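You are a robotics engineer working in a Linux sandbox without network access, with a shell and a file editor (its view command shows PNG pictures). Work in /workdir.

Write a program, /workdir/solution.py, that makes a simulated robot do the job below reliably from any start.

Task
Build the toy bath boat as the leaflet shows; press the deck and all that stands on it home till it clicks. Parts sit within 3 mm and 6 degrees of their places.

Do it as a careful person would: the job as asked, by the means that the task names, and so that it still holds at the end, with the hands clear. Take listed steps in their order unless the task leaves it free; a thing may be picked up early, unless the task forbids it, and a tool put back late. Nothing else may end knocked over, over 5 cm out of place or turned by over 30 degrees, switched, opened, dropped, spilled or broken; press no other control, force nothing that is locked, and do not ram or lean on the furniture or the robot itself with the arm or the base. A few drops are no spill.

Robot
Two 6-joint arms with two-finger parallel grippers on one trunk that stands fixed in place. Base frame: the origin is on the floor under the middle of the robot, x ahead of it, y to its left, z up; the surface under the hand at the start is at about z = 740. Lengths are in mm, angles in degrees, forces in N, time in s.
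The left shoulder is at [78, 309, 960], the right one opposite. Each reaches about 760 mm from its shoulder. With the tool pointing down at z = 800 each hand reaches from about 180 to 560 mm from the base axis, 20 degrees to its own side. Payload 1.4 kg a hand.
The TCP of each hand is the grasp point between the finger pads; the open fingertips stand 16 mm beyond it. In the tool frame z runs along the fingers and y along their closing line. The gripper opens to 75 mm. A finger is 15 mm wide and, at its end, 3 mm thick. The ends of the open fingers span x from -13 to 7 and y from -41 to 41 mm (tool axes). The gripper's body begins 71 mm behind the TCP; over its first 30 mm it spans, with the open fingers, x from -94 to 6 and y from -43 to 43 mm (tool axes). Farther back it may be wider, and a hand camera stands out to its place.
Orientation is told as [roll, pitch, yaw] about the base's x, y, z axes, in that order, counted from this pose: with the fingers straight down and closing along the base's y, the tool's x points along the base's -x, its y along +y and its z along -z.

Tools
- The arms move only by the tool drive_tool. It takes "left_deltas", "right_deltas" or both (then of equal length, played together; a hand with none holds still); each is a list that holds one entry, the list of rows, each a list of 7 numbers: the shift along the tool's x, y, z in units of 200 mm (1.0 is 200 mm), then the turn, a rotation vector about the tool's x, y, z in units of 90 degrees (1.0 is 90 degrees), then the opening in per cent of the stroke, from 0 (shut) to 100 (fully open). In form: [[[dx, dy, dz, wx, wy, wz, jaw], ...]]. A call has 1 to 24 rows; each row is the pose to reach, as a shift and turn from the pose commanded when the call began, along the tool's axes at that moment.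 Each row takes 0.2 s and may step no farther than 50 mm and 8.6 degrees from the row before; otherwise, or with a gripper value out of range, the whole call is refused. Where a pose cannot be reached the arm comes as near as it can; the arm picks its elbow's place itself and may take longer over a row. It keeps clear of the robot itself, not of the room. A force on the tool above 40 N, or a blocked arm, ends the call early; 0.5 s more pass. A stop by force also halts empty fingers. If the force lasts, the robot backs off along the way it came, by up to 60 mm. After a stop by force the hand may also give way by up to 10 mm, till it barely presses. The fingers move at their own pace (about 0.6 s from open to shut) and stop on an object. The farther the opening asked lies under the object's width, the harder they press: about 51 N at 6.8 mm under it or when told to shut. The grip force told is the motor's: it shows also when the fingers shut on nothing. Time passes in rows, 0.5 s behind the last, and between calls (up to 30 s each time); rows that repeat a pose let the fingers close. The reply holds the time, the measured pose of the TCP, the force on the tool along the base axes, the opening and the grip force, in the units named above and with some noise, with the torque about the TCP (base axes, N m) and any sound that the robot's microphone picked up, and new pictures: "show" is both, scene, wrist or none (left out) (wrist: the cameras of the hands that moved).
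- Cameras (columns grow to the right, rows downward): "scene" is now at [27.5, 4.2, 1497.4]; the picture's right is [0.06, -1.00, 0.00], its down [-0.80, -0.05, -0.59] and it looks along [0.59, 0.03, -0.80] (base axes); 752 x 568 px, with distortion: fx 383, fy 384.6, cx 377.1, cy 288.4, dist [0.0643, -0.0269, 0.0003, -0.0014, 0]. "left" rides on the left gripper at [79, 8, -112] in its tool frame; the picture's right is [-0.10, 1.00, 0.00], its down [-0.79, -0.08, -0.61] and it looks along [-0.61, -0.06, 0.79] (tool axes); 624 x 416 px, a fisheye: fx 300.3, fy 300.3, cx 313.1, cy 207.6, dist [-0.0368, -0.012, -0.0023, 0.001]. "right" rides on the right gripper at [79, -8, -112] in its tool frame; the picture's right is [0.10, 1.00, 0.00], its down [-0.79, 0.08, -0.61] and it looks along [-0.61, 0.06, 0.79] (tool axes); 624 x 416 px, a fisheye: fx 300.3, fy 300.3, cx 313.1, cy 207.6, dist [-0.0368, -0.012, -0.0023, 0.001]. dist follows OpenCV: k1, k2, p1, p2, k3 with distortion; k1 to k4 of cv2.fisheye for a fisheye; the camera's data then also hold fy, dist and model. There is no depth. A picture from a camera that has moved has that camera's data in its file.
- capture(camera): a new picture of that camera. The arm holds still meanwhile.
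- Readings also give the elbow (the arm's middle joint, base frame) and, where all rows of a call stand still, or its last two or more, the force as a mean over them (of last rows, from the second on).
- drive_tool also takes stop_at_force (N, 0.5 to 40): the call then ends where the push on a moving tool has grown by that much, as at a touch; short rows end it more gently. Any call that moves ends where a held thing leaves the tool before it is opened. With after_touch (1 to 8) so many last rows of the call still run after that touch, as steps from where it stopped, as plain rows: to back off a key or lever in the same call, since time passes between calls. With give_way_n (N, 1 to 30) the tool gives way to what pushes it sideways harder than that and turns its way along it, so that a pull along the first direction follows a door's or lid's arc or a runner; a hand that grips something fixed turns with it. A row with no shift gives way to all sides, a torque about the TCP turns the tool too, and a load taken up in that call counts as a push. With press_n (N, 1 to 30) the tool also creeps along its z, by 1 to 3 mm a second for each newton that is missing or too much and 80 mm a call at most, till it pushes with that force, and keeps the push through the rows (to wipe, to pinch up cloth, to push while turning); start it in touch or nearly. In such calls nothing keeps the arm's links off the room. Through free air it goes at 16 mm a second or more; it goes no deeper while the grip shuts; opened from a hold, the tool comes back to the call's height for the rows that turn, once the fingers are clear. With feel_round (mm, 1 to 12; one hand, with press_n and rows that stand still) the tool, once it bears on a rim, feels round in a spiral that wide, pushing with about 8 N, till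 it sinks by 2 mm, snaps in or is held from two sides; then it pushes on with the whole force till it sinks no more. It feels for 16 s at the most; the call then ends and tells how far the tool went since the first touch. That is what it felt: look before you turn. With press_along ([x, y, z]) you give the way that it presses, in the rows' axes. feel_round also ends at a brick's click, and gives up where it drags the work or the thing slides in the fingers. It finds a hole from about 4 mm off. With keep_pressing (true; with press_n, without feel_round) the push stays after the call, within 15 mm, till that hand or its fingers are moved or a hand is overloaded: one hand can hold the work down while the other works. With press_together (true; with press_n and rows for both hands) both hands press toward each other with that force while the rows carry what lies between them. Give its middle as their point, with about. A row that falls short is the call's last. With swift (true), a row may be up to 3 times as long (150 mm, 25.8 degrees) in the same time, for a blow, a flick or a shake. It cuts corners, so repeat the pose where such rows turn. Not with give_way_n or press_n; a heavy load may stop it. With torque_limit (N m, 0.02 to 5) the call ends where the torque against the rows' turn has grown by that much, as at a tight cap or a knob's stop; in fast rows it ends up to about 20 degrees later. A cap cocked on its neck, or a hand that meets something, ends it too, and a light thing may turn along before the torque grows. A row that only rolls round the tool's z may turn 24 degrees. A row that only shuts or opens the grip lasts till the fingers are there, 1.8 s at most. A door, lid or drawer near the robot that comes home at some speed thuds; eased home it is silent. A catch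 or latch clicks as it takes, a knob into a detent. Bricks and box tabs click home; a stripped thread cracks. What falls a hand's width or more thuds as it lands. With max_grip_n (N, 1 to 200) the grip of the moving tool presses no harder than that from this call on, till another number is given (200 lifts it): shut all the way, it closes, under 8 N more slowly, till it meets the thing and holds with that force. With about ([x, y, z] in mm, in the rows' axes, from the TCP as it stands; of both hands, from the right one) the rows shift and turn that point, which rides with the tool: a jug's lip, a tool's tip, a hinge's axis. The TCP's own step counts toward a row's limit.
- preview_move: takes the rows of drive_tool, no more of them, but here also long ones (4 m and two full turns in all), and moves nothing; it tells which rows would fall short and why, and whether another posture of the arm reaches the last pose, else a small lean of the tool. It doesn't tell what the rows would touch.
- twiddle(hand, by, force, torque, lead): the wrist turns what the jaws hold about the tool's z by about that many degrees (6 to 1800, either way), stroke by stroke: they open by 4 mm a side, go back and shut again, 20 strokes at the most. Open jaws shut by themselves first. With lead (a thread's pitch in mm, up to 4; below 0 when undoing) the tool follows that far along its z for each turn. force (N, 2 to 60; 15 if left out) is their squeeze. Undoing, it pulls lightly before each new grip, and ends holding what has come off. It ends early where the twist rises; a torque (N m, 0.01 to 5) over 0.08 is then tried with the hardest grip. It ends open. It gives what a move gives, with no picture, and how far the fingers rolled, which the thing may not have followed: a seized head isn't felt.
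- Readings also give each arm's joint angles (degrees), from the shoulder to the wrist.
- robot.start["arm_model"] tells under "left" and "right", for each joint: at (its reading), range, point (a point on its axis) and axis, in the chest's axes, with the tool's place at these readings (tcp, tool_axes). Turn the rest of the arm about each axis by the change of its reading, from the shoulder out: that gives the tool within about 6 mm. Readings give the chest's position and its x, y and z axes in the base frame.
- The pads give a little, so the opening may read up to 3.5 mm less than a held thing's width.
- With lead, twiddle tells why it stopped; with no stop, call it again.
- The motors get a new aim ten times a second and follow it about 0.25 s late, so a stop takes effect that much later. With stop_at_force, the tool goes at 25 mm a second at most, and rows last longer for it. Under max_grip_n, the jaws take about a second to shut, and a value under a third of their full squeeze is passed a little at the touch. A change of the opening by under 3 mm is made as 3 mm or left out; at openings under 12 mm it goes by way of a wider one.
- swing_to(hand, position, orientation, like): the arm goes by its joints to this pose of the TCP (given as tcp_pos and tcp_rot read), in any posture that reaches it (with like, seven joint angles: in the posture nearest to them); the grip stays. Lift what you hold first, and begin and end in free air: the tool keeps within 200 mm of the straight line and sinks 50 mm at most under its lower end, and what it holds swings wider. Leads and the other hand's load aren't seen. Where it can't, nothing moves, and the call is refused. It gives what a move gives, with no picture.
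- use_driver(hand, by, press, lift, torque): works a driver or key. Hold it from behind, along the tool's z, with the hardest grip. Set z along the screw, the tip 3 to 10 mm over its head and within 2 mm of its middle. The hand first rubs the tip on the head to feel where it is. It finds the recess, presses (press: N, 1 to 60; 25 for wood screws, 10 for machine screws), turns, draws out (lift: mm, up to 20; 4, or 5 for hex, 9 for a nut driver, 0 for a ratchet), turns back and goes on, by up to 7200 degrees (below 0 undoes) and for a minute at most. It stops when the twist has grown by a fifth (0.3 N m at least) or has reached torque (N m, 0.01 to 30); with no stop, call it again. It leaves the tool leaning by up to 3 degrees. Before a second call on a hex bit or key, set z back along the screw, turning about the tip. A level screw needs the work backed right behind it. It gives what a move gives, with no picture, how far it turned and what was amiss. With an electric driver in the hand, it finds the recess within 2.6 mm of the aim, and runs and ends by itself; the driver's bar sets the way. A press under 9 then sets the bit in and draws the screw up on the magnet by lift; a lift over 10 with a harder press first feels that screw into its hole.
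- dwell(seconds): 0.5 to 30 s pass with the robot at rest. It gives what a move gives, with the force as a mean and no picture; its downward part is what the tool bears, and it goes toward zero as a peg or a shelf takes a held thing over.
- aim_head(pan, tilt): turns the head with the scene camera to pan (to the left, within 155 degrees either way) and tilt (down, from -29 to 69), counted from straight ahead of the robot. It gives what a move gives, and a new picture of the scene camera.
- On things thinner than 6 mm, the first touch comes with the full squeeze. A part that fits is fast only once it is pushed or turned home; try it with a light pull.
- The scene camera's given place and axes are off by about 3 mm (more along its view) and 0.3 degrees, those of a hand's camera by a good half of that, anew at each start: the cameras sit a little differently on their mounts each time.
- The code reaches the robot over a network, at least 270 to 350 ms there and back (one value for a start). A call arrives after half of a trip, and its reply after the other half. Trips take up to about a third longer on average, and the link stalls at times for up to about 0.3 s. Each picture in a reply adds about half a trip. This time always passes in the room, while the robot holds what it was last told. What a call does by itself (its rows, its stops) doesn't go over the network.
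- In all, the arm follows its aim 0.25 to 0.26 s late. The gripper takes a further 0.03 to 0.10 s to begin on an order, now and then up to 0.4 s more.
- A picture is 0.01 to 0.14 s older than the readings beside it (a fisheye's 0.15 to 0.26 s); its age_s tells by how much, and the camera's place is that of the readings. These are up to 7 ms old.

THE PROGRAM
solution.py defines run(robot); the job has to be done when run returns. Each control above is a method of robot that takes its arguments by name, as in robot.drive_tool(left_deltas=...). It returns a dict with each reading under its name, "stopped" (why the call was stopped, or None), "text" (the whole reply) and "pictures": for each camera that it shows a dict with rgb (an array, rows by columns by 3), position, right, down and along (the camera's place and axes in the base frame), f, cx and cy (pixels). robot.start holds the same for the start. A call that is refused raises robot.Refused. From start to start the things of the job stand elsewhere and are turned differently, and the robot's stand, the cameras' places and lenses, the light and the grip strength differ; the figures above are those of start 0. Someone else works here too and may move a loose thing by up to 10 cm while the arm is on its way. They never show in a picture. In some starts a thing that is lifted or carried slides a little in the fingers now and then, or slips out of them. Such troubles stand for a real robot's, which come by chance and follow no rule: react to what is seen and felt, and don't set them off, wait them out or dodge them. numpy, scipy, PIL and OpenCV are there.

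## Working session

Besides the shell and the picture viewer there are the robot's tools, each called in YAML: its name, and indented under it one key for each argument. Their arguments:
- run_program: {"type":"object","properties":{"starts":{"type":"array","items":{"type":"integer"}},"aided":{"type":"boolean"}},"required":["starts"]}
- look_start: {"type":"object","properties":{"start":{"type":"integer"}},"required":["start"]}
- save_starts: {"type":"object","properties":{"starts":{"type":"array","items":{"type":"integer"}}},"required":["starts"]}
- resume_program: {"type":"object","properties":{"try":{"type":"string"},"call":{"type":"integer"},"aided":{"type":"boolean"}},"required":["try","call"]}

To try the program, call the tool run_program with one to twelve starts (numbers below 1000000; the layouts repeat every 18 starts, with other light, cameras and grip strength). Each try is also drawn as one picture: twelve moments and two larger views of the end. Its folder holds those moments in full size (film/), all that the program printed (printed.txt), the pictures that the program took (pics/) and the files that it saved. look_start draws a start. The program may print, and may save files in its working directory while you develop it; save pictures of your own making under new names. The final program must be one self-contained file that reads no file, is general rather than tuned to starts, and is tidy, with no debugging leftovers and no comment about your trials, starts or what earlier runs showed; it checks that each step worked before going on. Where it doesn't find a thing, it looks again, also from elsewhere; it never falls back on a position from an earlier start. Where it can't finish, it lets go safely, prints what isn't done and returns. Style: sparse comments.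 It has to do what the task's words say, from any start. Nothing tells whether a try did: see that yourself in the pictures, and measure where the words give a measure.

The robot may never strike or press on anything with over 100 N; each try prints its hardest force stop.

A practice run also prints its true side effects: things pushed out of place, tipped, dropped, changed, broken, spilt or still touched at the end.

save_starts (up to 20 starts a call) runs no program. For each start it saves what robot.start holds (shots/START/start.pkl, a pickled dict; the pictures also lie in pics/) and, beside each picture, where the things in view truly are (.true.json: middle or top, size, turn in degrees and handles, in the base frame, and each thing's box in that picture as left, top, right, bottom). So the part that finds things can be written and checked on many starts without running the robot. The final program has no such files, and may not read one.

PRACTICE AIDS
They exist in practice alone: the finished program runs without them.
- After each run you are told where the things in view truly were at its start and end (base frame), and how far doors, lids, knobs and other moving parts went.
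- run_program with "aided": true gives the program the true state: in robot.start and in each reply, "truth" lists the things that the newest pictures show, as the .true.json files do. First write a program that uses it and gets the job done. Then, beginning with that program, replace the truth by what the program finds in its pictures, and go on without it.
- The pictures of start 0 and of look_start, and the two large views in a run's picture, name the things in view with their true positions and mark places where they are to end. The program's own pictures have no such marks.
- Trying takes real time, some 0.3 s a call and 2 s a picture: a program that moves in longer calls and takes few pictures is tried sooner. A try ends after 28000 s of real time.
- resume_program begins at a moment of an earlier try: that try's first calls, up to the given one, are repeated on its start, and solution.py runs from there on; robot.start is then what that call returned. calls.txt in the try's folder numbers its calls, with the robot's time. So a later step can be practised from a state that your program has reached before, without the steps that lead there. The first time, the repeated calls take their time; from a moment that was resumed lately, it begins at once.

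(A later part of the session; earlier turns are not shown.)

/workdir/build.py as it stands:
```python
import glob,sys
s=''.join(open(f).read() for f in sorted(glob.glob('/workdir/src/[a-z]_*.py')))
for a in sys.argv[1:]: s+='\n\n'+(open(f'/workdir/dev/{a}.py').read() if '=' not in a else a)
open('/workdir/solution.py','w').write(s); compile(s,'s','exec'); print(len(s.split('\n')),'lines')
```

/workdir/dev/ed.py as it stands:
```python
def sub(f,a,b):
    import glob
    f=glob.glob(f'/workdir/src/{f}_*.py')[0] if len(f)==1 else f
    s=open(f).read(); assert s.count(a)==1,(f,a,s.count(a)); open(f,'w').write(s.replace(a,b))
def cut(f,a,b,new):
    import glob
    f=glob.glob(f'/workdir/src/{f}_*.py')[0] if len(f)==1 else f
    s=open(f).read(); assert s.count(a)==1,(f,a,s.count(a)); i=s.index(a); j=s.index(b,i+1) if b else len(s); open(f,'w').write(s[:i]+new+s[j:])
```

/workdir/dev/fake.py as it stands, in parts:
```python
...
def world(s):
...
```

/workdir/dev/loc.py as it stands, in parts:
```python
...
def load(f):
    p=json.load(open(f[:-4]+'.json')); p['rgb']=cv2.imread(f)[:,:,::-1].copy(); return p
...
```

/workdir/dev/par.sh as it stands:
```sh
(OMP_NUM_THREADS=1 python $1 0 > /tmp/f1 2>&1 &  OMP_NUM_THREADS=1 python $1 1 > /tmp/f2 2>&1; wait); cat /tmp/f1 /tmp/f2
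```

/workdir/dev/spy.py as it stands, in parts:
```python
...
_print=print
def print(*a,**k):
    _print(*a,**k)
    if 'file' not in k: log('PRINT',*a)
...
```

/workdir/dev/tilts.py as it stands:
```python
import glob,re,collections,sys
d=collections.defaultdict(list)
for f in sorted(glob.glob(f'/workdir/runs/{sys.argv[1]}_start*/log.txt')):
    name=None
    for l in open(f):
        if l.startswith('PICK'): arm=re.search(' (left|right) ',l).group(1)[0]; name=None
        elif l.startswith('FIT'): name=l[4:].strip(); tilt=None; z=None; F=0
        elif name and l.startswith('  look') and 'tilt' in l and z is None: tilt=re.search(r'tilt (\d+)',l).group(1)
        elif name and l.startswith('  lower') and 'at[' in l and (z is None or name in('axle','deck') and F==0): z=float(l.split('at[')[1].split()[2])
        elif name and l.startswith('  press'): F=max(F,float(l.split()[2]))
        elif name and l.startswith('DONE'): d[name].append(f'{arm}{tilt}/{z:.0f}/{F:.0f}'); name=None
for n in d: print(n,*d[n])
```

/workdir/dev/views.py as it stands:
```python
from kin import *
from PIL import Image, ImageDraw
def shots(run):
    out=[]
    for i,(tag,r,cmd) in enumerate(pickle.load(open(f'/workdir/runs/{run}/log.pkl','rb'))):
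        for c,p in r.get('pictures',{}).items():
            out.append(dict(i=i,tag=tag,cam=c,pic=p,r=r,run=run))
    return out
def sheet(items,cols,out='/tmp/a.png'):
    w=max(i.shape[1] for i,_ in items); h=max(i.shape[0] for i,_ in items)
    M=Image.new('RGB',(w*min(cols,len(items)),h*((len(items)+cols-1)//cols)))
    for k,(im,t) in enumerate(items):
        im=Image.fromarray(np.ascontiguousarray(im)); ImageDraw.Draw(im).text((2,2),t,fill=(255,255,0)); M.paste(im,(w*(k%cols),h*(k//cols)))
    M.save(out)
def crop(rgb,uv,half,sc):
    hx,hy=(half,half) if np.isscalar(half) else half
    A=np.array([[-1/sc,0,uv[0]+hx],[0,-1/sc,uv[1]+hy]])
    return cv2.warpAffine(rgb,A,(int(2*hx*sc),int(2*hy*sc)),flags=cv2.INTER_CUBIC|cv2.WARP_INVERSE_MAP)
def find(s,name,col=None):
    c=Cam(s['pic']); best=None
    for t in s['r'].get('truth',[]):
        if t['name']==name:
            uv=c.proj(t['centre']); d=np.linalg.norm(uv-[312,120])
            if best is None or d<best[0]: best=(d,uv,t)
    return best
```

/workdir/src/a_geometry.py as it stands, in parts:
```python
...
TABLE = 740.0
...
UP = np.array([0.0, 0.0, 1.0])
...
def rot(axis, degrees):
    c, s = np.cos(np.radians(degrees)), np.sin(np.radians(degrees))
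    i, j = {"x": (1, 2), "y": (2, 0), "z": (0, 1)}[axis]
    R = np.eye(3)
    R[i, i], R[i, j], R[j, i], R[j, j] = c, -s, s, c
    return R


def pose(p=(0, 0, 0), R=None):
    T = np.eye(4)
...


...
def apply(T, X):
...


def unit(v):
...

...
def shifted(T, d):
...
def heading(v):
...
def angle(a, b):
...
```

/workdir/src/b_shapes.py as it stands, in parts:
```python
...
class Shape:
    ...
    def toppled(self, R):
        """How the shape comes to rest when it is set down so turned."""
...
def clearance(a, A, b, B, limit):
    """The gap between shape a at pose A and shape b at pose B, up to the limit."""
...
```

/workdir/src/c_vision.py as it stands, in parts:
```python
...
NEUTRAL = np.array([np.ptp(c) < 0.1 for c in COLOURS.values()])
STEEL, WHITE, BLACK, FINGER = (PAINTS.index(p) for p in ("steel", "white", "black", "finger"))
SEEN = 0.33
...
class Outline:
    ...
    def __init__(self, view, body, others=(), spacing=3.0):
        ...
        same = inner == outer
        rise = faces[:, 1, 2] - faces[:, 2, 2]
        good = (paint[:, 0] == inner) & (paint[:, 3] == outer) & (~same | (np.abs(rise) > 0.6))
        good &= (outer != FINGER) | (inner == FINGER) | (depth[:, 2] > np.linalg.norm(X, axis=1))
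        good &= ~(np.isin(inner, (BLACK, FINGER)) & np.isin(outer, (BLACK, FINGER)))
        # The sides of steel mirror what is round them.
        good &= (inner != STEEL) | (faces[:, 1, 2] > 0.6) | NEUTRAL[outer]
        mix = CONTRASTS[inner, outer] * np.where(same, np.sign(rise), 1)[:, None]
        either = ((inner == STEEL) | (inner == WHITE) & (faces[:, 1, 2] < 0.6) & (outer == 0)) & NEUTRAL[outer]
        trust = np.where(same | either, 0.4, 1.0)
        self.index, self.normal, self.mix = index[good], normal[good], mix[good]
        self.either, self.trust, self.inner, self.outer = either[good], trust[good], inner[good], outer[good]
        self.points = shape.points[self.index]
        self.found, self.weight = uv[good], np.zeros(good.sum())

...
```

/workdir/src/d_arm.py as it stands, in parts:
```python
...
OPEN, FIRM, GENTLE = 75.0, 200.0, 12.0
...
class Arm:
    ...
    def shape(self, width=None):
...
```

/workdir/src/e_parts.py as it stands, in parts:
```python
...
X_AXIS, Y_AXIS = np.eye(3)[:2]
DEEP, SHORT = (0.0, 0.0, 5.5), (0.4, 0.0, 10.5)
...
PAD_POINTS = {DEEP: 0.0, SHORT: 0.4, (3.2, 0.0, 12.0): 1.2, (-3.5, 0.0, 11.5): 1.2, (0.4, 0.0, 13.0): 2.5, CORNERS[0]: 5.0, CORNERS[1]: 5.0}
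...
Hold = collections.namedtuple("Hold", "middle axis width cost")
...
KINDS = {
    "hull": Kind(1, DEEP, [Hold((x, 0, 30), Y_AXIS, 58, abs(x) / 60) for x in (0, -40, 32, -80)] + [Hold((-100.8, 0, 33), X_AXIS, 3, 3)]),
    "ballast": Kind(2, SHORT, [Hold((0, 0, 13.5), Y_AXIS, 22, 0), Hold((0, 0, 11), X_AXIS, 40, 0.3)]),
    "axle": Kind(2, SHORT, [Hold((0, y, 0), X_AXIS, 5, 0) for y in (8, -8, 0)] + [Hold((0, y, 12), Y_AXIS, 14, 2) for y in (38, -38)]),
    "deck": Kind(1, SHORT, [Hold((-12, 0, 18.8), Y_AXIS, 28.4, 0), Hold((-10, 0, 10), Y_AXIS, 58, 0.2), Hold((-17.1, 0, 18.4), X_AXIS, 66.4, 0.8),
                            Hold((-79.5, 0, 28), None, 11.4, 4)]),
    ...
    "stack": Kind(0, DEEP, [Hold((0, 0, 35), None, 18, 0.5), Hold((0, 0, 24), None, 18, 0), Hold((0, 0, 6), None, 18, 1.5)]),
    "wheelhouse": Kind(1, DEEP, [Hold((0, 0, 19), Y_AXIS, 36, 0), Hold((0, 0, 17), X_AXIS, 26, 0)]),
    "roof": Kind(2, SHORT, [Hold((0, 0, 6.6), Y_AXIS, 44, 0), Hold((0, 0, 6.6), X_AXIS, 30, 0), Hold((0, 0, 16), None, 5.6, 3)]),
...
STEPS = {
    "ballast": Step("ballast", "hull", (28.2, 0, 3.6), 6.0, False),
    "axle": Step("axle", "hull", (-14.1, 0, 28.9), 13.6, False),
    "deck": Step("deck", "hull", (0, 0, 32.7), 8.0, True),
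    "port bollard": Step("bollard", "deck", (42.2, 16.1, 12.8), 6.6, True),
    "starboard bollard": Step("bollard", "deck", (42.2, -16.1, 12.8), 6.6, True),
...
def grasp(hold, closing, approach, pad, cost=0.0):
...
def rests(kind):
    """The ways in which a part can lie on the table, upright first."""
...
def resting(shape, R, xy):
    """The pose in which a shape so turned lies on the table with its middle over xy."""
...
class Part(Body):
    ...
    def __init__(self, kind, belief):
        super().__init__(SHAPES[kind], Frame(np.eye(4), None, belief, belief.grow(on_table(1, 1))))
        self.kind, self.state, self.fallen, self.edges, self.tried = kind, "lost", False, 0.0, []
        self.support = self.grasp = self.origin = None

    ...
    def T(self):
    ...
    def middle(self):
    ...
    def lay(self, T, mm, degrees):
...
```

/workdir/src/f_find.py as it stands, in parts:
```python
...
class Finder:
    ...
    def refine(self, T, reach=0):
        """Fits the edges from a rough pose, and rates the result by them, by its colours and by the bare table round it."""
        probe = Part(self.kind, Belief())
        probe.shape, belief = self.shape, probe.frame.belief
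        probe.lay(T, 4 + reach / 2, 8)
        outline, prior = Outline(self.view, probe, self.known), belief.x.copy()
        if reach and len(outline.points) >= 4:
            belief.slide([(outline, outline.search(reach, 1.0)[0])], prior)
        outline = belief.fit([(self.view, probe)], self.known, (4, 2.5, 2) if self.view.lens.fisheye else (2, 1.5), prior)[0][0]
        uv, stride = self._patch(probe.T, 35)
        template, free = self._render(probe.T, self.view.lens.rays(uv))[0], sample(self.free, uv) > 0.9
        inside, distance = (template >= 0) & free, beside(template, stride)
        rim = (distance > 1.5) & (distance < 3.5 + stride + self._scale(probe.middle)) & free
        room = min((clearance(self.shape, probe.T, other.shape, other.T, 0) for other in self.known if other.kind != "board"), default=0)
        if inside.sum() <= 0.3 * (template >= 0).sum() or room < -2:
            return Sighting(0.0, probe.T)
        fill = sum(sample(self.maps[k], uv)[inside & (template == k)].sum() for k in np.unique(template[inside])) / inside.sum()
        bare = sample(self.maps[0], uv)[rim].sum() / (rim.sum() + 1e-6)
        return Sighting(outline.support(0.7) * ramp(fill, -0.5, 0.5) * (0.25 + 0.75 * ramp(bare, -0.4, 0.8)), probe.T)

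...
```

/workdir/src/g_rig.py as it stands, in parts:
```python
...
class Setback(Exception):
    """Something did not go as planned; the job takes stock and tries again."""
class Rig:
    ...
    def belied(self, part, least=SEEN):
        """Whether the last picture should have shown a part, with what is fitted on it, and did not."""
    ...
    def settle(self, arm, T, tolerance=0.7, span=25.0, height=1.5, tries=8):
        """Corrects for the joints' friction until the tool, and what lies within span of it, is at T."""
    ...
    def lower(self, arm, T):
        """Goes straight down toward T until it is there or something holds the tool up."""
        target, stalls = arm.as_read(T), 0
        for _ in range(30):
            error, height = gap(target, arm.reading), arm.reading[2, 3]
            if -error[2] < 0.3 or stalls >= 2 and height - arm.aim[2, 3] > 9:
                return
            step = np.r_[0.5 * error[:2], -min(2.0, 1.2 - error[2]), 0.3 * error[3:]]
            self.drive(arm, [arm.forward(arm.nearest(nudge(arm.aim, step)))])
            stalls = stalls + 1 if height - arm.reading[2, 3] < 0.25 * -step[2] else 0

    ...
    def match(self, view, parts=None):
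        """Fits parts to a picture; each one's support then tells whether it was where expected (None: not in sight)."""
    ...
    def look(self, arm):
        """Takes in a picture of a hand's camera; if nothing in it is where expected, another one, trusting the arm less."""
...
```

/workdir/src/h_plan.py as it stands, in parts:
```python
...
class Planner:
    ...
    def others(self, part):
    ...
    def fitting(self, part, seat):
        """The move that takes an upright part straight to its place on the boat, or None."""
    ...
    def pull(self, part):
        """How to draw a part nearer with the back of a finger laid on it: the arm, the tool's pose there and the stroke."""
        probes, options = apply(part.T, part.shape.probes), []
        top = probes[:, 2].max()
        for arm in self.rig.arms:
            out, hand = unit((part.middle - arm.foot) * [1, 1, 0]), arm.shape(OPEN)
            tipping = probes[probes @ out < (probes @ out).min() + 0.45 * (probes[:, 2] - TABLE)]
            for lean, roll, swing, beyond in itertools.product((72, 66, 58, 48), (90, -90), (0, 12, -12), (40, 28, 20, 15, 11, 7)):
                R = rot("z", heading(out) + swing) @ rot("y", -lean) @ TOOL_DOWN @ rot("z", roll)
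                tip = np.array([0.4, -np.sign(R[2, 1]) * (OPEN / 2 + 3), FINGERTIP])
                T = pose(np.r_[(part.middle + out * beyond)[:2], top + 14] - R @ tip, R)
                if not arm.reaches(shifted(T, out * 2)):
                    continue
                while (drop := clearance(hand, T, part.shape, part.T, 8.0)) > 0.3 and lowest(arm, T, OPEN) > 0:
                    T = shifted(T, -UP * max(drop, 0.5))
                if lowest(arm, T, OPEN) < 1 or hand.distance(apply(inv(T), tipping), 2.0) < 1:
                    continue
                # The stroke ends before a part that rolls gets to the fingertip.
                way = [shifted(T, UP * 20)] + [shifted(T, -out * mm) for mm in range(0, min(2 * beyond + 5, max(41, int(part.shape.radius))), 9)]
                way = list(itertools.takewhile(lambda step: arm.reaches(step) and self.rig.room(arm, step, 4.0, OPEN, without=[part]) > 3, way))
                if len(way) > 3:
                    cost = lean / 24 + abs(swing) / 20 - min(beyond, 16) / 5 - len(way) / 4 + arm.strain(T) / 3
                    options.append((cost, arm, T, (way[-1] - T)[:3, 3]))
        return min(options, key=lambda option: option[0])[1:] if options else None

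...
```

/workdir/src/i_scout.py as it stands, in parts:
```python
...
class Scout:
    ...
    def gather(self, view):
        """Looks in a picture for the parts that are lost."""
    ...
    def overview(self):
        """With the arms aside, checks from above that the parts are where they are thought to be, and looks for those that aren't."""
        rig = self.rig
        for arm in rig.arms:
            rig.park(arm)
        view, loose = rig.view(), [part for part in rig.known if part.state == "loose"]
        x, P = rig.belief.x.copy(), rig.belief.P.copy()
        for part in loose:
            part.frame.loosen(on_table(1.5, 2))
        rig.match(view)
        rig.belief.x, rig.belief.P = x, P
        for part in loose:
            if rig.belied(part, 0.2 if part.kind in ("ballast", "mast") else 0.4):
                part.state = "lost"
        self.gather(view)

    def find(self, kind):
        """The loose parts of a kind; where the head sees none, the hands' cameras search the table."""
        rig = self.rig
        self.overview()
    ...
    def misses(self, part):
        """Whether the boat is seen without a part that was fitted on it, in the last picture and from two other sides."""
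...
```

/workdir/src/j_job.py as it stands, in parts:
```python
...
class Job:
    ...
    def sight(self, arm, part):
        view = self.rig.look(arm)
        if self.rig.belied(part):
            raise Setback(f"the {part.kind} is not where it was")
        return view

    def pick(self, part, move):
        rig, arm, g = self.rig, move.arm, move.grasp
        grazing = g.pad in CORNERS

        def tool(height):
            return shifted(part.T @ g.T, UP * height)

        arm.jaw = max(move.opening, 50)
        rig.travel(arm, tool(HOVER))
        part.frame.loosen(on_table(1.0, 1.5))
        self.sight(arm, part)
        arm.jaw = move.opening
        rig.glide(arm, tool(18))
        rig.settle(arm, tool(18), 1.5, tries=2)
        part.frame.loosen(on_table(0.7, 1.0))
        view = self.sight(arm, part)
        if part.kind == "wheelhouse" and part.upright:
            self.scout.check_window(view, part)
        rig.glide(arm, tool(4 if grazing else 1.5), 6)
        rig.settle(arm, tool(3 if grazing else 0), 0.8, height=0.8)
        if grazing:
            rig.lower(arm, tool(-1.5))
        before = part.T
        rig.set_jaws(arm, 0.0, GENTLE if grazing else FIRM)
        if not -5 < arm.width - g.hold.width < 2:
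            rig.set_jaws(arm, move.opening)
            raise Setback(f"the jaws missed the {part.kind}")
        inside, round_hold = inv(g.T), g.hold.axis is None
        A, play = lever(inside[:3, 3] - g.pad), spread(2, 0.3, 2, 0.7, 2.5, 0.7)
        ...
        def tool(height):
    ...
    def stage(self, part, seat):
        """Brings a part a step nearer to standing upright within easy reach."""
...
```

```bash
cd /workdir && grep -A8 -B3 "FIT roof" runs/020_start47/log.txt | cut -c1-220; grep -A5 -B3 "FIT roof" runs/020_start44/log.txt | cut -c1-220
```

```text
  settle 809 miss 0.7
  look 812 hand hull=0.7 roof*=0.9  held [-1.1 -0.   0.4 -0.1  0.6 -0. ] sd[0.2 0.2 0.3 0.4 0.5 0.4] true-est [-6.2 -0.5  0.2] tilt 0 yaw 161.0/161
  width 43.2
FIT roof
  look 816 hand hull=0.6 roof*=0.9  held [-0.9 -0.   0.3 -0.1  0.6  0.1] sd[0.2 0.1 0.3 0.4 0.5 0.4] true-est [-4.5 -1.9 -1.8] tilt 4 yaw -179.0/-179
  settle 819 miss 0.5
  look 820 hand roof*=0.9  held [-0.8 -0.   0.2 -0.1  0.5  0.2] sd[0.2 0.1 0.3 0.4 0.5 0.3] true-est [-4.5 -2.3 -1.5] tilt 4 yaw -179.0/-179
  settle 824 miss 0.5
  lower 832 left 2.7 F[2.4 2.3 6.9] lead[ -1.7  -1.9 -10.1] at[ 0.  -0.3  1.2 -0.1  0.1 -0. ]
  press 833 6 F[ 0.1 -0.8  5.5] lead[  1.5  -1.3 -15.3] at[-0.8 -0.2  1.3 -0.1  0.3 -0.1]
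  press 834 12 F[-0.9 -0.4 11.7] lead[  3.9  -3.2 -30.1] at[-1.1 -0.1  0.9 -0.   0.4 -0.2]
  press 835 18 F[-1.4 -1.7 18.2] lead[  5.2  -5.3 -45.5] at[-1.2  0.   0.7  0.1  0.3 -0.2]
  settle 825 miss 0.6
  look 828 hand hull=1.0 roof*=0.8  held [-0.5 -0.  -0.1 -0.1  0.4 -0. ] sd[0.2 0.2 0.3 0.4 0.5 0.4] true-est [-5.5  5.3 -0.2] tilt 0 yaw -16.0/164
  width 43.3
FIT roof
  look 832 hand roof*=0.9  held [-0.3 -0.1 -0.2 -0.2  0.5  0.2] sd[0.2 0.1 0.3 0.4 0.5 0.4] true-est [-4.5  3.3 -1.7] tilt 4 yaw 0.0/180
  settle 835 miss 0.7
  look 836 hand roof*=0.8  held [-0.2 -0.1 -0.2 -0.2  0.4  0.2] sd[0.2 0.1 0.3 0.4 0.5 0.3] true-est [-3.8  3.  -1.5] tilt 3 yaw 0.0/180
  settle 839 miss 0.6
  lower 850 left 1.9 F[1.6 1.2 7. ] lead[ -2.4  -1.5 -15.2] at[ 0.   0.   0.4 -0.4 -0.  -0.1]
```

```bash
cd /workdir/dev && python - <<'EOF'
import cv2,numpy as np,glob
from views import sheet
it=[]
for run,ns in(('020_start47',(812,816,820)),('020_start44',(828,832,836))):
    fs=sorted(glob.glob(f'/workdir/runs/{run}/pics/*'))
    for n in ns:
        im=cv2.imread(f'/workdir/runs/{run}/ov/{n:04d}.jpg')[:,:,::-1][340:620,470:790]
        it.append((cv2.resize(im,None,fx=1.8,fy=1.8,interpolation=cv2.INTER_CUBIC),str(n)))
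sheet(it,3)
EOF
```

```text
(no output)
```

View /tmp/a.png

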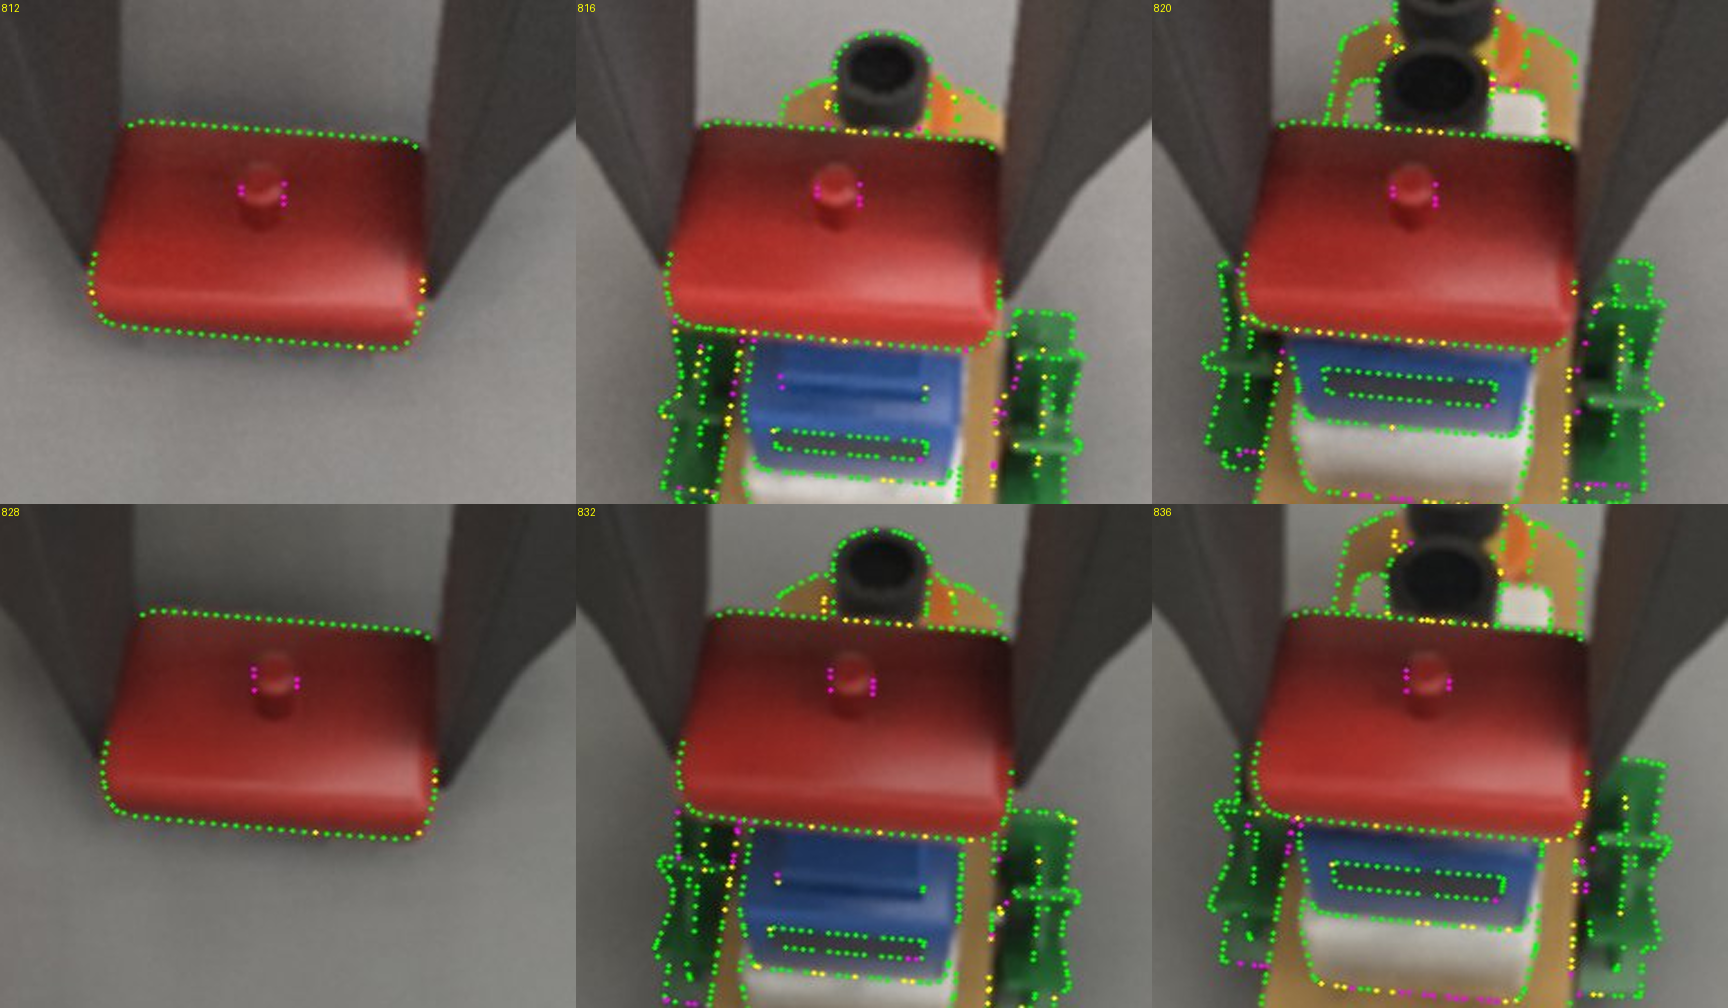

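```bash
cd /workdir/dev && cat fake.py all.sh
```

```text
import sys; sys.path.insert(0,'/workdir'); import pickle,json,time
import solution
from solution import *
solution.LOG=open('/dev/null','w')
class R: pass
def world(s):
    r=R(); r.start=pickle.load(open(f'/workdir/shots/{s}/start.pkl','rb')); r.Refused=KeyError
    job=Job(Spy(r)); T={}
    for c in ('scene','left','right'):
        tr=json.load(open(f'/workdir/shots/{s}/pics/000_{c}.true.json'))['things']
        for t in tr: T[(t['name'],tuple(t['centre']))]=t
    for t in T.values():
        if t['name'] in NAMES: next(p for p in job.rig.parts if p.kind==NAMES[t['name']] and p.state=='lost').lay(truth_pose(t),1.5,2)
        if t['name']=='white mast': M=rot('z',t['yaw']); job.rig.board.lay(pose(np.r_[t['centre'][:2],740]+M@[40.5,0,0],M),1,1)
    return job
if __name__=='__main__':
  for s in map(int,sys.argv[1:]):
    job=world(s); rig=job.rig; out=[]; lost=[p.kind for p in rig.parts if p.state=='lost']
    def pick(part,move):
        T=part.T@move.grasp.T; U=move.goal@move.grasp.T; job._t=f"{part.kind[:4]}:{move.arm.name[0]}{angle(T[:3,2],-UP):.0f}>{angle(U[:3,2],-UP):.0f}"+(f"p{list(PAD_POINTS).index(move.grasp.pad)}" if move.grasp.pad not in (DEEP,SHORT) else '')+(f"h{[h is move.grasp.hold for h in KINDS[part.kind].holds].index(True)}" if move.grasp.hold.cost>1 else '')+f'({move.cost:.1f})'; part.origin=part.middle
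    def put(part,move): out.append(job._t); part.lay(resting(part.shape,part.shape.toppled(move.goal[:3,:3]),apply(move.goal,part.shape.middle)),1,1)
    def drag(part,arm,T,stroke): out.append(f'DRAG-{part.kind}:{arm.name[0]}{angle(T[:3,2],-UP):.0f}'); part.lay(shifted(part.T,stroke*.6),1,1)
    def fit(name,part,move): part.frame.reset(inv(job.fitted[STEPS[name].on].T)@move.goal,PLAY[0],job.fitted[STEPS[name].on].frame); part.state='fitted'; job.fitted[name]=part; out.append('+'+move.arm.name[0])
    def inspect(part):
        if not list(itertools.islice(job.planner.lookouts(part.middle,part.shape.radius,[part,rig.board]),1)): out.append('NOLOOK-'+part.kind)
    def find(kind):
        r=[p for p in rig.known if p.kind==kind and p.state=='loose']
        if not r: raise Setback('unknown')
        return r
    job.pick,job.put,job.drag,job.fit,job.scout.inspect,job.scout.find=pick,put,drag,fit,inspect,find
    t=time.time()
    for name in ['hull']+list(STEPS):
        try: job.moor() if name=='hull' else job.add(name)
        except Setback as e:
            out.append(f'SETBACK({name} {e})')
            if name in('hull','deck','cabin','wheelhouse','roof','mast'): break
    solution._print(s,lost,' '.join(out),f'{time.time()-t:.0f}s',flush=True)
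(OMP_NUM_THREADS=1 python fake.py 0 1 2 3 4 5 6 7 8 > /tmp/f1 2>&1 &  OMP_NUM_THREADS=1 python fake.py 9 10 11 12 13 14 15 16 17 > /tmp/f2 2>&1; wait); cat /tmp/f1 /tmp/f2 | sed 's/ +[lr]//g'
```

save_starts:
  starts: [36,37,39,40,42,51,54,55,57,58,60,69,72,73,75,87]

```text
shots/36: start.pkl, pics/000_scene.true.json, pics/000_right.true.json, pics/000_left.true.json
shots/37: start.pkl, pics/000_scene.true.json, pics/000_right.true.json, pics/000_left.true.json
shots/39: start.pkl, pics/000_scene.true.json, pics/000_right.true.json, pics/000_left.true.json
shots/40: start.pkl, pics/000_scene.true.json, pics/000_right.true.json, pics/000_left.true.json
shots/42: start.pkl, pics/000_scene.true.json, pics/000_right.true.json, pics/000_left.true.json
shots/51: start.pkl, pics/000_scene.true.json, pics/000_right.true.json, pics/000_left.true.json
shots/54: start.pkl, pics/000_scene.true.json, pics/000_right.true.json, pics/000_left.true.json
shots/55: start.pkl, pics/000_scene.true.json, pics/000_right.true.json, pics/000_left.true.json
shots/57: start.pkl, pics/000_scene.true.json, pics/000_right.true.json, pics/000_left.true.json
shots/58: start.pkl, pics/000_scene.true.json, pics/000_right.true.json, pics/000_left.true.json
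shots/60: start.pkl, pics/000_scene.true.json, pics/000_right.true.json, pics/000_left.true.json
shots/69: start.pkl, pics/000_scene.true.json, pics/000_right.true.json, pics/000_left.true.json
shots/72: start.pkl, pics/000_scene.true.json, pics/000_right.true.json, pics/000_left.true.json
shots/73: start.pkl, pics/000_scene.true.json, pics/000_right.true.json, pics/000_left.true.json
shots/75: start.pkl, pics/000_scene.true.json, pics/000_right.true.json, pics/000_left.true.json
shots/87: start.pkl, pics/000_scene.true.json, pics/000_right.true.json, pics/000_left.true.json
```

```bash
cd /workdir/dev && python - <<'EOF'
from ed import *
sub('f','''        room = min((clearance(self.shape, probe.T, other.shape, other.T, 0) for other in self.known if other.kind != "board"), default=0)
        if inside.sum() <= 0.3 * (template >= 0).sum() or room < -2:
''','''        shadow = self.kind == "ballast" and any(clearance(self.shape, probe.T, other.shape, other.T, 0) < -2 for other in self.known)
        if inside.sum() <= 0.3 * (template >= 0).sum() or shadow:
''')
sub('c','''        either = ((inner == STEEL) | (inner == WHITE) & (faces[:, 1, 2] < 0.6) & (outer == 0)) & NEUTRAL[outer]
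''','''        # White may be darker than the table on its sides, and anywhere under the hand.
        shaded = (faces[:, 1, 2] < 0.6) | (np.linalg.norm(X, axis=1) < 165)
        either = ((inner == STEEL) | (inner == WHITE) & shaded & (outer == 0)) & NEUTRAL[outer]
''')
sub('j','''        view = self.rig.look(arm)
        if self.rig.belied(part):
            raise''','''        """Checks that a part is where expected; each alarm about it lowers what it takes to believe so."""
        view = self.rig.look(arm)
        if self.rig.belied(part, SEEN / (1 + part.alarms / 3)):
            part.alarms += 1
            raise''')
sub('e','self.kind, self.state, self.fallen, self.edges, self.tried = kind, "lost", False, 0.0, []','self.kind, self.state, self.fallen, self.edges, self.alarms, self.tried = kind, "lost", False, 0.0, 0, []')
sub('j','''        rig.settle(arm, tool(18), 1.5, tries=2)
''','''        self.approach(arm, tool(18), 1.5, tries=2)
''')
sub('j','''        rig.settle(arm, tool(3 if grazing else 0), 0.8, height=0.8)
''','''        self.approach(arm, tool(3 if grazing else 0), 0.8, height=0.8)
''')
sub('j','''    def pick(self, part, move):''','''    def approach(self, arm, T, tolerance, **how):
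        if self.rig.settle(arm, T, tolerance, **how) > 9:
            raise Setback(f"something is in the {arm.name} hand's way")

    def pick(self, part, move):''')
sub('i','''                part.state = "lost"
        self.gather(view)
''','''                part.state = "lost"
        for part in loose:
            if part.kind == "mast" and rig.board.state == "lost" and part.T[2, 3] > TABLE + 5:
                part.state = "lost"
        self.gather(view)
''')
sub('g','if -error[2] < 0.3 or stalls >= 2 and height - arm.aim[2, 3] > 9:','if -error[2] < 0.3 or height - arm.aim[2, 3] > (9 if stalls >= 2 else 17):')
sub('h','''        top = probes[:, 2].max()
        for arm in self.rig.arms:
            out, hand = unit((part.middle - arm.foot) * [1, 1, 0]), arm.shape(OPEN)
''','''        top = probes[:, 2].max()

        def room(shift):
            return min((clearance(part.shape, shifted(part.T, shift), other.shape, other.T, 7.0) for other in self.others(part)), default=7.0)

        for arm in self.rig.arms:
            out, hand = unit((part.middle - arm.foot) * [1, 1, 0]), arm.shape(OPEN)
            lane = next((mm for mm in range(9, 100, 9) if room(-out * mm) < room(0) - 1), 100)
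''')
sub('h','range(0, min(2 * beyond + 5, max(41, int(part.shape.radius))), 9)]','range(0, min(lane, 2 * beyond + 5, max(41, int(part.shape.radius))), 9)]')
EOF
cd .. && python build.py spy && cd dev && sed -i 's/def put(part,move)/def put(part,move,wary=True)/; s/stroke\*.6/stroke*.85/' fake.py && cat > all2.sh <<'EOF'
A=("$@"); n=${#A[@]}; h=$((n/2))
(OMP_NUM_THREADS=1 python fake.py ${A[@]:0:h} > /tmp/f1 2>&1 &  OMP_NUM_THREADS=1 python fake.py ${A[@]:h} > /tmp/f2 2>&1; wait); cat /tmp/f1 /tmp/f2 | sed 's/ +[lr]//g' > /tmp/f3
awk '{o=$1; for(i=2;i<=NF;i++) if($i ~ /DRAG|NOLOOK/) o=o" "$i; if(match($0,/SETBACK.*/)) o=o" "substr($0,RSTART,110); print o, NF, $NF}' /tmp/f3
EOF
bash all2.sh 36 37 39 40 42 51 54 55 57 58 60 69 72 73 75 87 0 1 3 15
```

```text
2178 lines
36 15 15s
37 17 35s
39 DRAG-stack:l72 DRAG-stack:l66 17 58s
40 16 9s
42 DRAG-wheelhouse:r48 18 24s
51 DRAG-wheelhouse:r58 DRAG-roof:r66 DRAG-roof:r72 22 39s
54 15 8s
55 17 33s
57 DRAG-stack:l72 DRAG-stack:l66 17 57s
58 16 9s
60 DRAG-wheelhouse:r48 18 30s
69 DRAG-wheelhouse:r58 DRAG-roof:r66 DRAG-roof:r72 22 39s
72 15 10s
73 17 33s
75 DRAG-stack:l72 DRAG-stack:l66 17 57s
87 DRAG-wheelhouse:r58 DRAG-roof:r66 DRAG-roof:r72 22 39s
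0 15 8s
1 17 34s
3 DRAG-stack:l72 DRAG-stack:l66 17 57s
15 DRAG-wheelhouse:r58 DRAG-roof:r66 DRAG-roof:r72 22 39s
```

```bash
cd /workdir/dev && grep -E "^(36|37|39|51) " /tmp/f3; python - <<'EOF'
import json
for s in (3,39,57,75,0,36,54,1,37,55):
    T=json.load(open(f'/workdir/shots/{s}/pics/000_scene.true.json'))['things']
    print(s,[(t['name'].split()[-1],t['centre'][:2],t['yaw']) for t in T if t['name'].split()[-1] in('hull','deck','smokestack')])
EOF
```

```text
36 [] deck:l0>0(3.2) hull:r55>55p2h4(11.0) hull:l5>5(0.0) ball:l40>40(2.8) cabi:r45>45(2.1) stac:r50>40(3.0) stac:r15>17(4.2) stac:r45>45(2.6) whee:r0>0(3.0) whee:r35>55p3(2.7) mast:r30>30(1.3) penn:r53>33p5(13.5) 15s
37 [] hull:r15>15(0.2) ball:l55>55(3.5) axle:l45>45(2.4) deck:r60>60h3(9.6) boll:l30>30(1.2) ring:r50>50p2(3.7) cabi:r55>55(3.5) stac:l21>20(5.5) stac:l30>60(3.0) stac:r33>60p3(6.0) whee:r55>35p2(2.7) mast:r35>35(1.3) penn:r1>1(11.2) penn:r53>33p5(10.8) 35s
39 [] cabi:r0>0(0.8) hull:l0>0(0.0) ball:l25>25(1.2) ring:l50>50p2(4.1) stac:r8>0(4.0) stac:r30>60(3.1) DRAG-stack:l72 DRAG-stack:l66 stac:l54>56p5(18.2) stac:r50>40(4.2) whee:l55>35p2(3.5) roof:l35>35p2(2.4) mast:r40>40(1.9) penn:r53>33p5(11.0) 58s
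51 [] stac:l0>8(3.8) beac:r0>0(0.7) hull:l5>5(0.0) ball:l50>50(3.7) axle:l45>45(3.9) deck:r45>45p2(6.0) stac:l5>5(3.4) stac:l45>45(2.8) stac:r23>16p4(9.3) stac:r45>45(2.6) DRAG-wheelhouse:r58 whee:r50>50(5.9) whee:l55>35p2(2.5) DRAG-roof:r66 DRAG-roof:r72 roof:r55>55p2h2(7.5) mast:r30>30(1.2) penn:r6>6(11.3) penn:r53>33p5(10.8) 39s
3 [('hull', [353.0, 207.0], -160.0), ('deck', [515.0, 73.0], -96.0), ('smokestack', [758.0, 71.0], 42.0), ('smokestack', [425.0, -124.0], 16.0)]
39 [('hull', [353.0, 207.0], -160.0), ('deck', [515.0, 73.0], -96.0), ('smokestack', [758.0, 71.0], 42.0), ('smokestack', [425.0, -124.0], 16.0)]
57 [('hull', [353.0, 207.0], -160.0), ('deck', [515.0, 73.0], -96.0), ('smokestack', [758.0, 71.0], 42.0), ('smokestack', [425.0, -124.0], 16.0)]
75 [('hull', [353.0, 207.0], -160.0), ('deck', [515.0, 73.0], -96.0), ('smokestack', [758.0, 71.0], 42.0), ('smokestack', [425.0, -124.0], 16.0)]
0 [('hull', [695.0, -118.0], -90.0), ('deck', [407.0, 94.0], -5.0), ('smokestack', [369.0, -301.0], 113.0), ('smokestack', [569.0, -411.0], 60.0)]
36 [('hull', [695.0, -118.0], -90.0), ('deck', [407.0, 94.0], -5.0), ('smokestack', [369.0, -301.0], 113.0), ('smokestack', [569.0, -411.0], 60.0)]
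54 [('hull', [695.0, -118.0], -90.0), ('deck', [407.0, 94.0], -5.0), ('smokestack', [369.0, -301.0], 113.0), ('smokestack', [569.0, -411.0], 60.0)]
1 [('hull', [486.0, -91.0], 161.0), ('deck', [716.0, 26.0], 103.0), ('smokestack', [547.0, 37.0], -41.0), ('smokestack', [552.0, -356.0], 71.0)]
37 [('hull', [486.0, -91.0], 161.0), ('deck', [716.0, 26.0], 103.0), ('smokestack', [547.0, 37.0], -41.0), ('smokestack', [552.0, -356.0], 71.0)]
55 [('hull', [486.0, -91.0], 161.0), ('deck', [716.0, 26.0], 103.0), ('smokestack', [547.0, 37.0], -41.0), ('smokestack', [552.0, -356.0], 71.0)]
```

```bash
cd /workdir/dev && python - <<'EOF'
from ed import *
sub('fake.py','''def world(s):
''','''def world(s):
    seed,s=divmod(s,1000); job=world0(s); rig=job.rig; rng=np.random.default_rng(seed*1000+s)
    for p in rig.known:
        if seed: p.lay(shifted(p.T,np.array([9.,0,0])),1.5,2)
    for p in rig.known if seed>1 else ():
        if p.kind in('board','mast'): continue
        for _ in range(30):
            T=resting(p.shape,rot('z',rng.uniform(0,360))@p.T[:3,:3],p.middle+np.r_[rng.uniform(-40,8),rng.uniform(-40,40),0])
            far=min(np.linalg.norm((apply(T,p.shape.middle)-a.foot)[:2]) for a in rig.arms)
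            if far<740 and apply(T,p.shape.extremes)[:,0].min()>215 and all(clearance(p.shape,T,o.shape,o.T,16)>=16 for o in rig.known if o is not p): p.lay(T,1.5,2); break
    return job
def world0(s):
''')
EOF
timeout 570 bash all2.sh $(seq 1000 1017)
```

```text
1000 DRAG-hull:r58 16 17s
1001 18 36s
1002 15 43s
1003 DRAG-stack:l72 DRAG-stack:l72 DRAG-stack:l58 18 94s
1004 DRAG-wheelhouse:l58 18 17s
1005 16 11s
1006 DRAG-wheelhouse:r48 18 28s
1007 15 6s
1008 13 4s
1009 14 14s
1010 14 40s
1011 14 10s
1012 DRAG-axle:l66 20 40s
1013 15 23s
1014 15 16s
1015 DRAG-wheelhouse:r66 DRAG-roof:r72 DRAG-roof:r66 21 46s
1016 DRAG-wheelhouse:r48 SETBACK(wheelhouse there is no way to take the wheelhouse) 21s 23 21s
1017 16 11s
```

```bash
cd /workdir/dev && grep "^1016" /tmp/f3; cat > t38.py <<'EOF'
from fake import *
job=world(int(sys.argv[1]))
for p in job.rig.known: print(p.kind,p.middle.round(),round(heading(p.T[:3,0])),round(heading(p.T[:3,2])), round(min(np.linalg.norm((p.middle-a.foot)[:2]) for a in job.rig.arms)))
EOF
python t38.py 1016; (timeout 1700 bash all2.sh $(seq 2000 2017) $(seq 3000 3017) > /tmp/rand.txt 2>&1 &)
```

```text
1016 [] deck:r30>30(3.9) cabi:l0>0(1.4) stac:r8>0(4.9) hull:r0>0(0.0) ball:l25>25(1.7) stac:r30>60(3.4) stac:r45>45(2.9) DRAG-wheelhouse:r48 mast:r20>20(1.1) penn:r1>1(11.3) roof:r40>40p2(3.2) SETBACK(wheelhouse there is no way to take the wheelhouse) 21s
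hull [ 334. -160.  760.] -173 0 308
ballast [584. 248. 749.] 6 0 527
axle [413. 377. 765.] 19 0 361
deck [492.  34. 757.] -157 0 507
bollard [312. 282. 748.] 63 0 253
bollard [355. 186. 748.] 95 0 316
ring [299. 177. 744.] -161 0 269
ring [414. 257. 744.] 144 0 357
cabin [312.  42. 758.] -108 0 361
stack [ 220. -264.  749.] 140 -40 164
stack [306. -69. 749.] 44 -136 337
wheelhouse [ 640. -240.  753.] 100 -80 583
roof [ 617. -103.  750.] -98 0 591
beacon [509. -91. 749.] 76 0 495
mast [ 559. -190.  795.] -90 0 511
pennant [ 449. -296.  744.] 56 -34 389
board [ 559. -230.  750.] -90 0 504
```

View /workdir/shots/16/pics/000_scene.png

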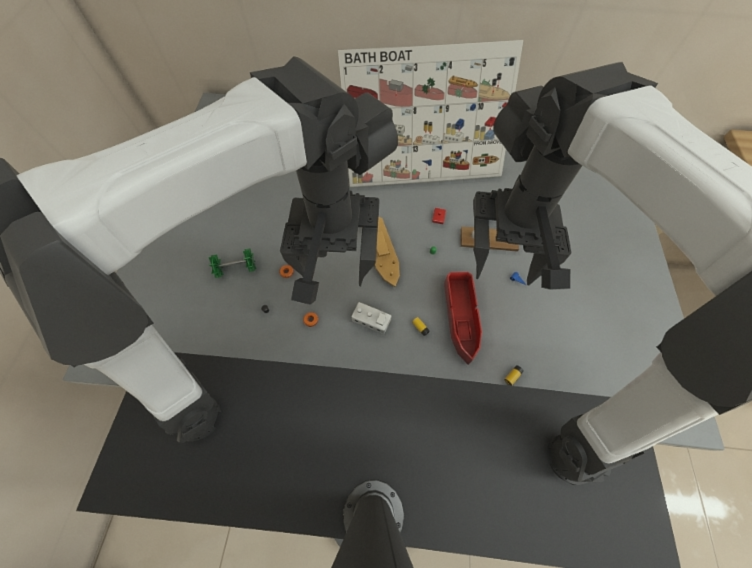

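```bash
sleep 560; cat /tmp/rand.txt; cat /tmp/f1 /tmp/f2 | wc -l
```

```text
2000 12 10s
2001 16 57s
2002 DRAG-wheelhouse:l58 16 11s
2003 16 14s
2004 DRAG-wheelhouse:l48 16 6s
2005 10 3s
2006 17 5s
2007 12 2s
2008 16 24s
2009 14 3s
2010 11 9s
2011 15 15s
2012 16 4s
2013 13 3s
2014 15 6s
2015 15 5s
2016 16 3s
2017 14 2s
3000 12 9s
3001 15 5s
3002 15 15s
3003 DRAG-stack:l66 DRAG-stack:l58 15 21s
3004 16 6s
3005 12 2s
3006 DRAG-wheelhouse:r48 19 8s
3007 12 2s
3008 16 8s
3009 13 5s
3010 13 4s
3011 12 2s
3012 DRAG-axle:l66 15 4s
3013 13 16s
3014 14 9s
3015 DRAG-wheelhouse:l58 DRAG-wheelhouse:l48 DRAG-roof:r72 19 13s
3016 16 3s
3017 15 3s
36
```

```bash
cd /workdir/dev && python - <<'EOF'
from ed import *
sub('e','Hold((0, 0, 17), X_AXIS, 26, 0)]),','Hold((0, 0, 17), X_AXIS, 26, 0), Hold((0, 0, 16), UP, 32, 3)]),')
EOF
cd .. && python build.py spy && cd dev && cat > t39.py <<'EOF'
from fake import *
kinds=[k for k in KINDS if k!='board']
for kind in kinds[int(sys.argv[1])::2]:
  for ri,Rr in enumerate(rests(kind)):
    if ri==0: continue
    res=[]; t=time.time()
    for trial,(xy,yaw) in enumerate((((470,-280),20),((560,150),110),((380,330),250))):
        job=world0(7); rig=job.rig; out=[]
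        for p in rig.parts[1:]: p.state='lost'
        job.site=pose((328,0,TABLE),rot('z',180)); rig.hull.lay(job.site,1,1)
        rig.board.lay(pose((650,-100,740),rot('z',80)),1,1)
        part=next(p for p in rig.parts if p.kind==kind); part.lay(resting(part.shape,rot('z',yaw)@Rr,np.array(xy,float)),1,1); part.fallen=True
        name=next((n for n in STEPS if STEPS[n].kind==kind),None); T=np.eye(4); n=name
        while n and n!='hull': T=pose(STEPS[n].place)@T; n=STEPS[n].on
        seat=job.site@T
        if name: job.fitted['hull']=rig.hull
        def pick(part,move):
            T=part.T@move.grasp.T; U=move.goal@move.grasp.T; out.append(f"{angle(T[:3,2],-UP):.0f}>{angle(U[:3,2],-UP):.0f}"+(f"p{list(PAD_POINTS).index(move.grasp.pad)}" if move.grasp.pad not in (DEEP,SHORT) else ''))
        def put(part,move): part.lay(resting(part.shape,part.shape.toppled(move.goal[:3,:3]),apply(move.goal,part.shape.middle)),1,1)
        def drag(part,arm,T,stroke): out.append('DRAG'); part.lay(shifted(part.T,stroke*.85),1,1)
        job.pick,job.put,job.drag,job.scout.inspect=pick,put,drag,lambda p:None
        try:
            for _ in range(9):
                if part.upright and (not name or job.planner.fitting(part,seat)): break
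                job.stage(part,seat)
            else: out.append('LOOP')
        except Setback as e: out.append('FAIL')
        res.append(','.join(out))
    solution._print(kind,np.round(Rr[2],2),' | '.join(res),f'{time.time()-t:.0f}s',flush=True)
EOF
timeout 570 bash par.sh t39.py || cat /tmp/f1 /tmp/f2
```

```text
2178 lines
hull [ 1.  0. -0.] 50>40 | 40>40,35>55 | 30>60 1s
hull [-0. -1.  0.] FAIL | DRAG,FAIL | FAIL 7s
hull [ 0.  1. -0.] FAIL | DRAG,FAIL | FAIL 6s
hull [ 0.  0. -1.] 15>75,45>45 | 15>105p2,35>55 | 20>70,40>50 1s
axle [ 1.  0. -0.] 45>45 | 20>20,35>55 | 35>55 1s
axle [ 0.  1. -0.] FAIL | DRAG,DRAG,FAIL | FAIL 13s
bollard [1.  0.1 0.1] 49>35p4 | 26>26,29>55p4 | 29>55p4 2s
bollard [ 0.  0. -1.] FAIL | DRAG,DRAG,FAIL | FAIL 7s
cabin [ 1.  0. -0.] 55>35 | 25>25,35>55 | 40>50 7s
cabin [-1.  0.  0.] 0>0,45>45 | 55>35 | 45>45 1s
cabin [ 0.  1. -0.] 30>60p2 | 16>16p2,35>55p2 | 45>45p3 3s
cabin [ 0. -1.  0.] 45>45p3 | 45>45p3 | 30>60p2 1s
cabin [-0.  0. -1.] 49>40,45>45 | 49>40,40>50 | 29>60,40>50 2s
wheelhouse [ 1.  0. -0.] 55>35p2 | 25>25,35>55p3 | 35>55p3 0s
wheelhouse [-1.  0.  0.] 0>0,55>35p2 | 55>35p2 | 55>35p2 0s
wheelhouse [ 0.  1. -0.] 35>55 | 25>25,35>55 | 55>35 0s
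wheelhouse [ 0. -1.  0.] 35>55 | 55>35 | 35>55 0s
wheelhouse [ 0.  0. -1.] 55>35,35>55 | 55>35p4,35>55p3 | 35>55,35>55 1s
beacon [ 1.   0.1 -0. ] 50>32p4 | 25>25,30>52p4 | 30>52p4 4s
beacon [ 0.  0. -1.] FAIL | DRAG,DRAG,FAIL | FAIL 7s
pennant [-1.   0.1 -0. ] 3>3,50>32p2 | 50>32p2 | 50>32p2 2s
pennant [ 0.1  1.  -0. ] 4>4,53>33p5 | 26>26p2,36>53p6 | 1>1,36>53p6 4s
pennant [ 0.1 -1.  -0. ] 36>53p6 | 53>33p5 | 36>53p6 2s
pennant [ 0.  0. -1.] FAIL | DRAG,DRAG,FAIL | FAIL 9s
ballast [ 1.  0. -0.] 55>35p3 | 25>25,35>55 | 35>55 0s
ballast [ 0.  1. -0.] 30>52 | 25>25,30>52 | 50>32 0s
deck [ 1.  0. -0.] 65>25 | 70>70,40>50 | 40>50 2s
deck [-0. -1.  0.] 0>0p2,40>50p2 | 55>35p3 | 40>50p2 1s
deck [ 0.  1. -0.] 35>55p2 | 21>21p2,40>50p2 | 55>35p3 2s
deck [-0.1 -0.  -1. ] 24>70,40>50 | DRAG,9>85,45>45 | 24>70,45>45 8s
ring [ 1.   0.2 -0. ] 2>2,35>55p5 | 21>21,35>55p5 | 35>55p5 3s
stack [ 1.   0.1 -0. ] 45>45 | 25>25,30>60p2 | 30>60 4s
stack [ 0.  0. -1.] 40>52p2,30>60 | FAIL | 60>30,45>45 9s
roof [ 1.  0. -0.] 0>0,35>55p5 | 25>25,35>55p5 | 35>55p5 3s
roof [ 0.  1. -0.] 36>55p2 | 25>25,35>55p2 | 0>0,35>55p2 2s
roof [ 0.  0. -1.] 50>40p3,35>55p2 | DRAG,DRAG,FAIL | 35>55p3,35>55p2 9s
mast [ 1.   0.1 -0. ] 42>50p2 | 28>28p2,27>65p3 | 27>65p3 2s
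mast [ 0.  0. -1.] 40>50p5,27>65p3 | FAIL | 60>28p3,42>50p2 3s
```

```bash
cd /workdir
cd dev && bash all2.sh 4 6 15 16 1016 1004; grep -o "whee[^ ]*" /tmp/f3 | tr '\n' ' '
```

```text
4 16 13s
6 17 17s
15 DRAG-wheelhouse:r58 DRAG-roof:r66 DRAG-roof:r72 22 33s
16 15 11s
1016 15 6s
1004 DRAG-wheelhouse:l58 18 13s
whee:l55>55p2(9.2) whee:l35>55p3(2.6) whee:r50>50h2(7.5) whee:r55>35p2(2.4) wheelhouse:r58 whee:r50>50(5.9) whee:l55>35p2(2.5) whee:r30>30h2(7.1) whee:r35>55p3(2.4) whee:r35>35h2(7.3) whee:r35>55p3(2.4) wheelhouse:l58 whee:l50>50(6.8) whee:l35>55p3(2.6) 
```

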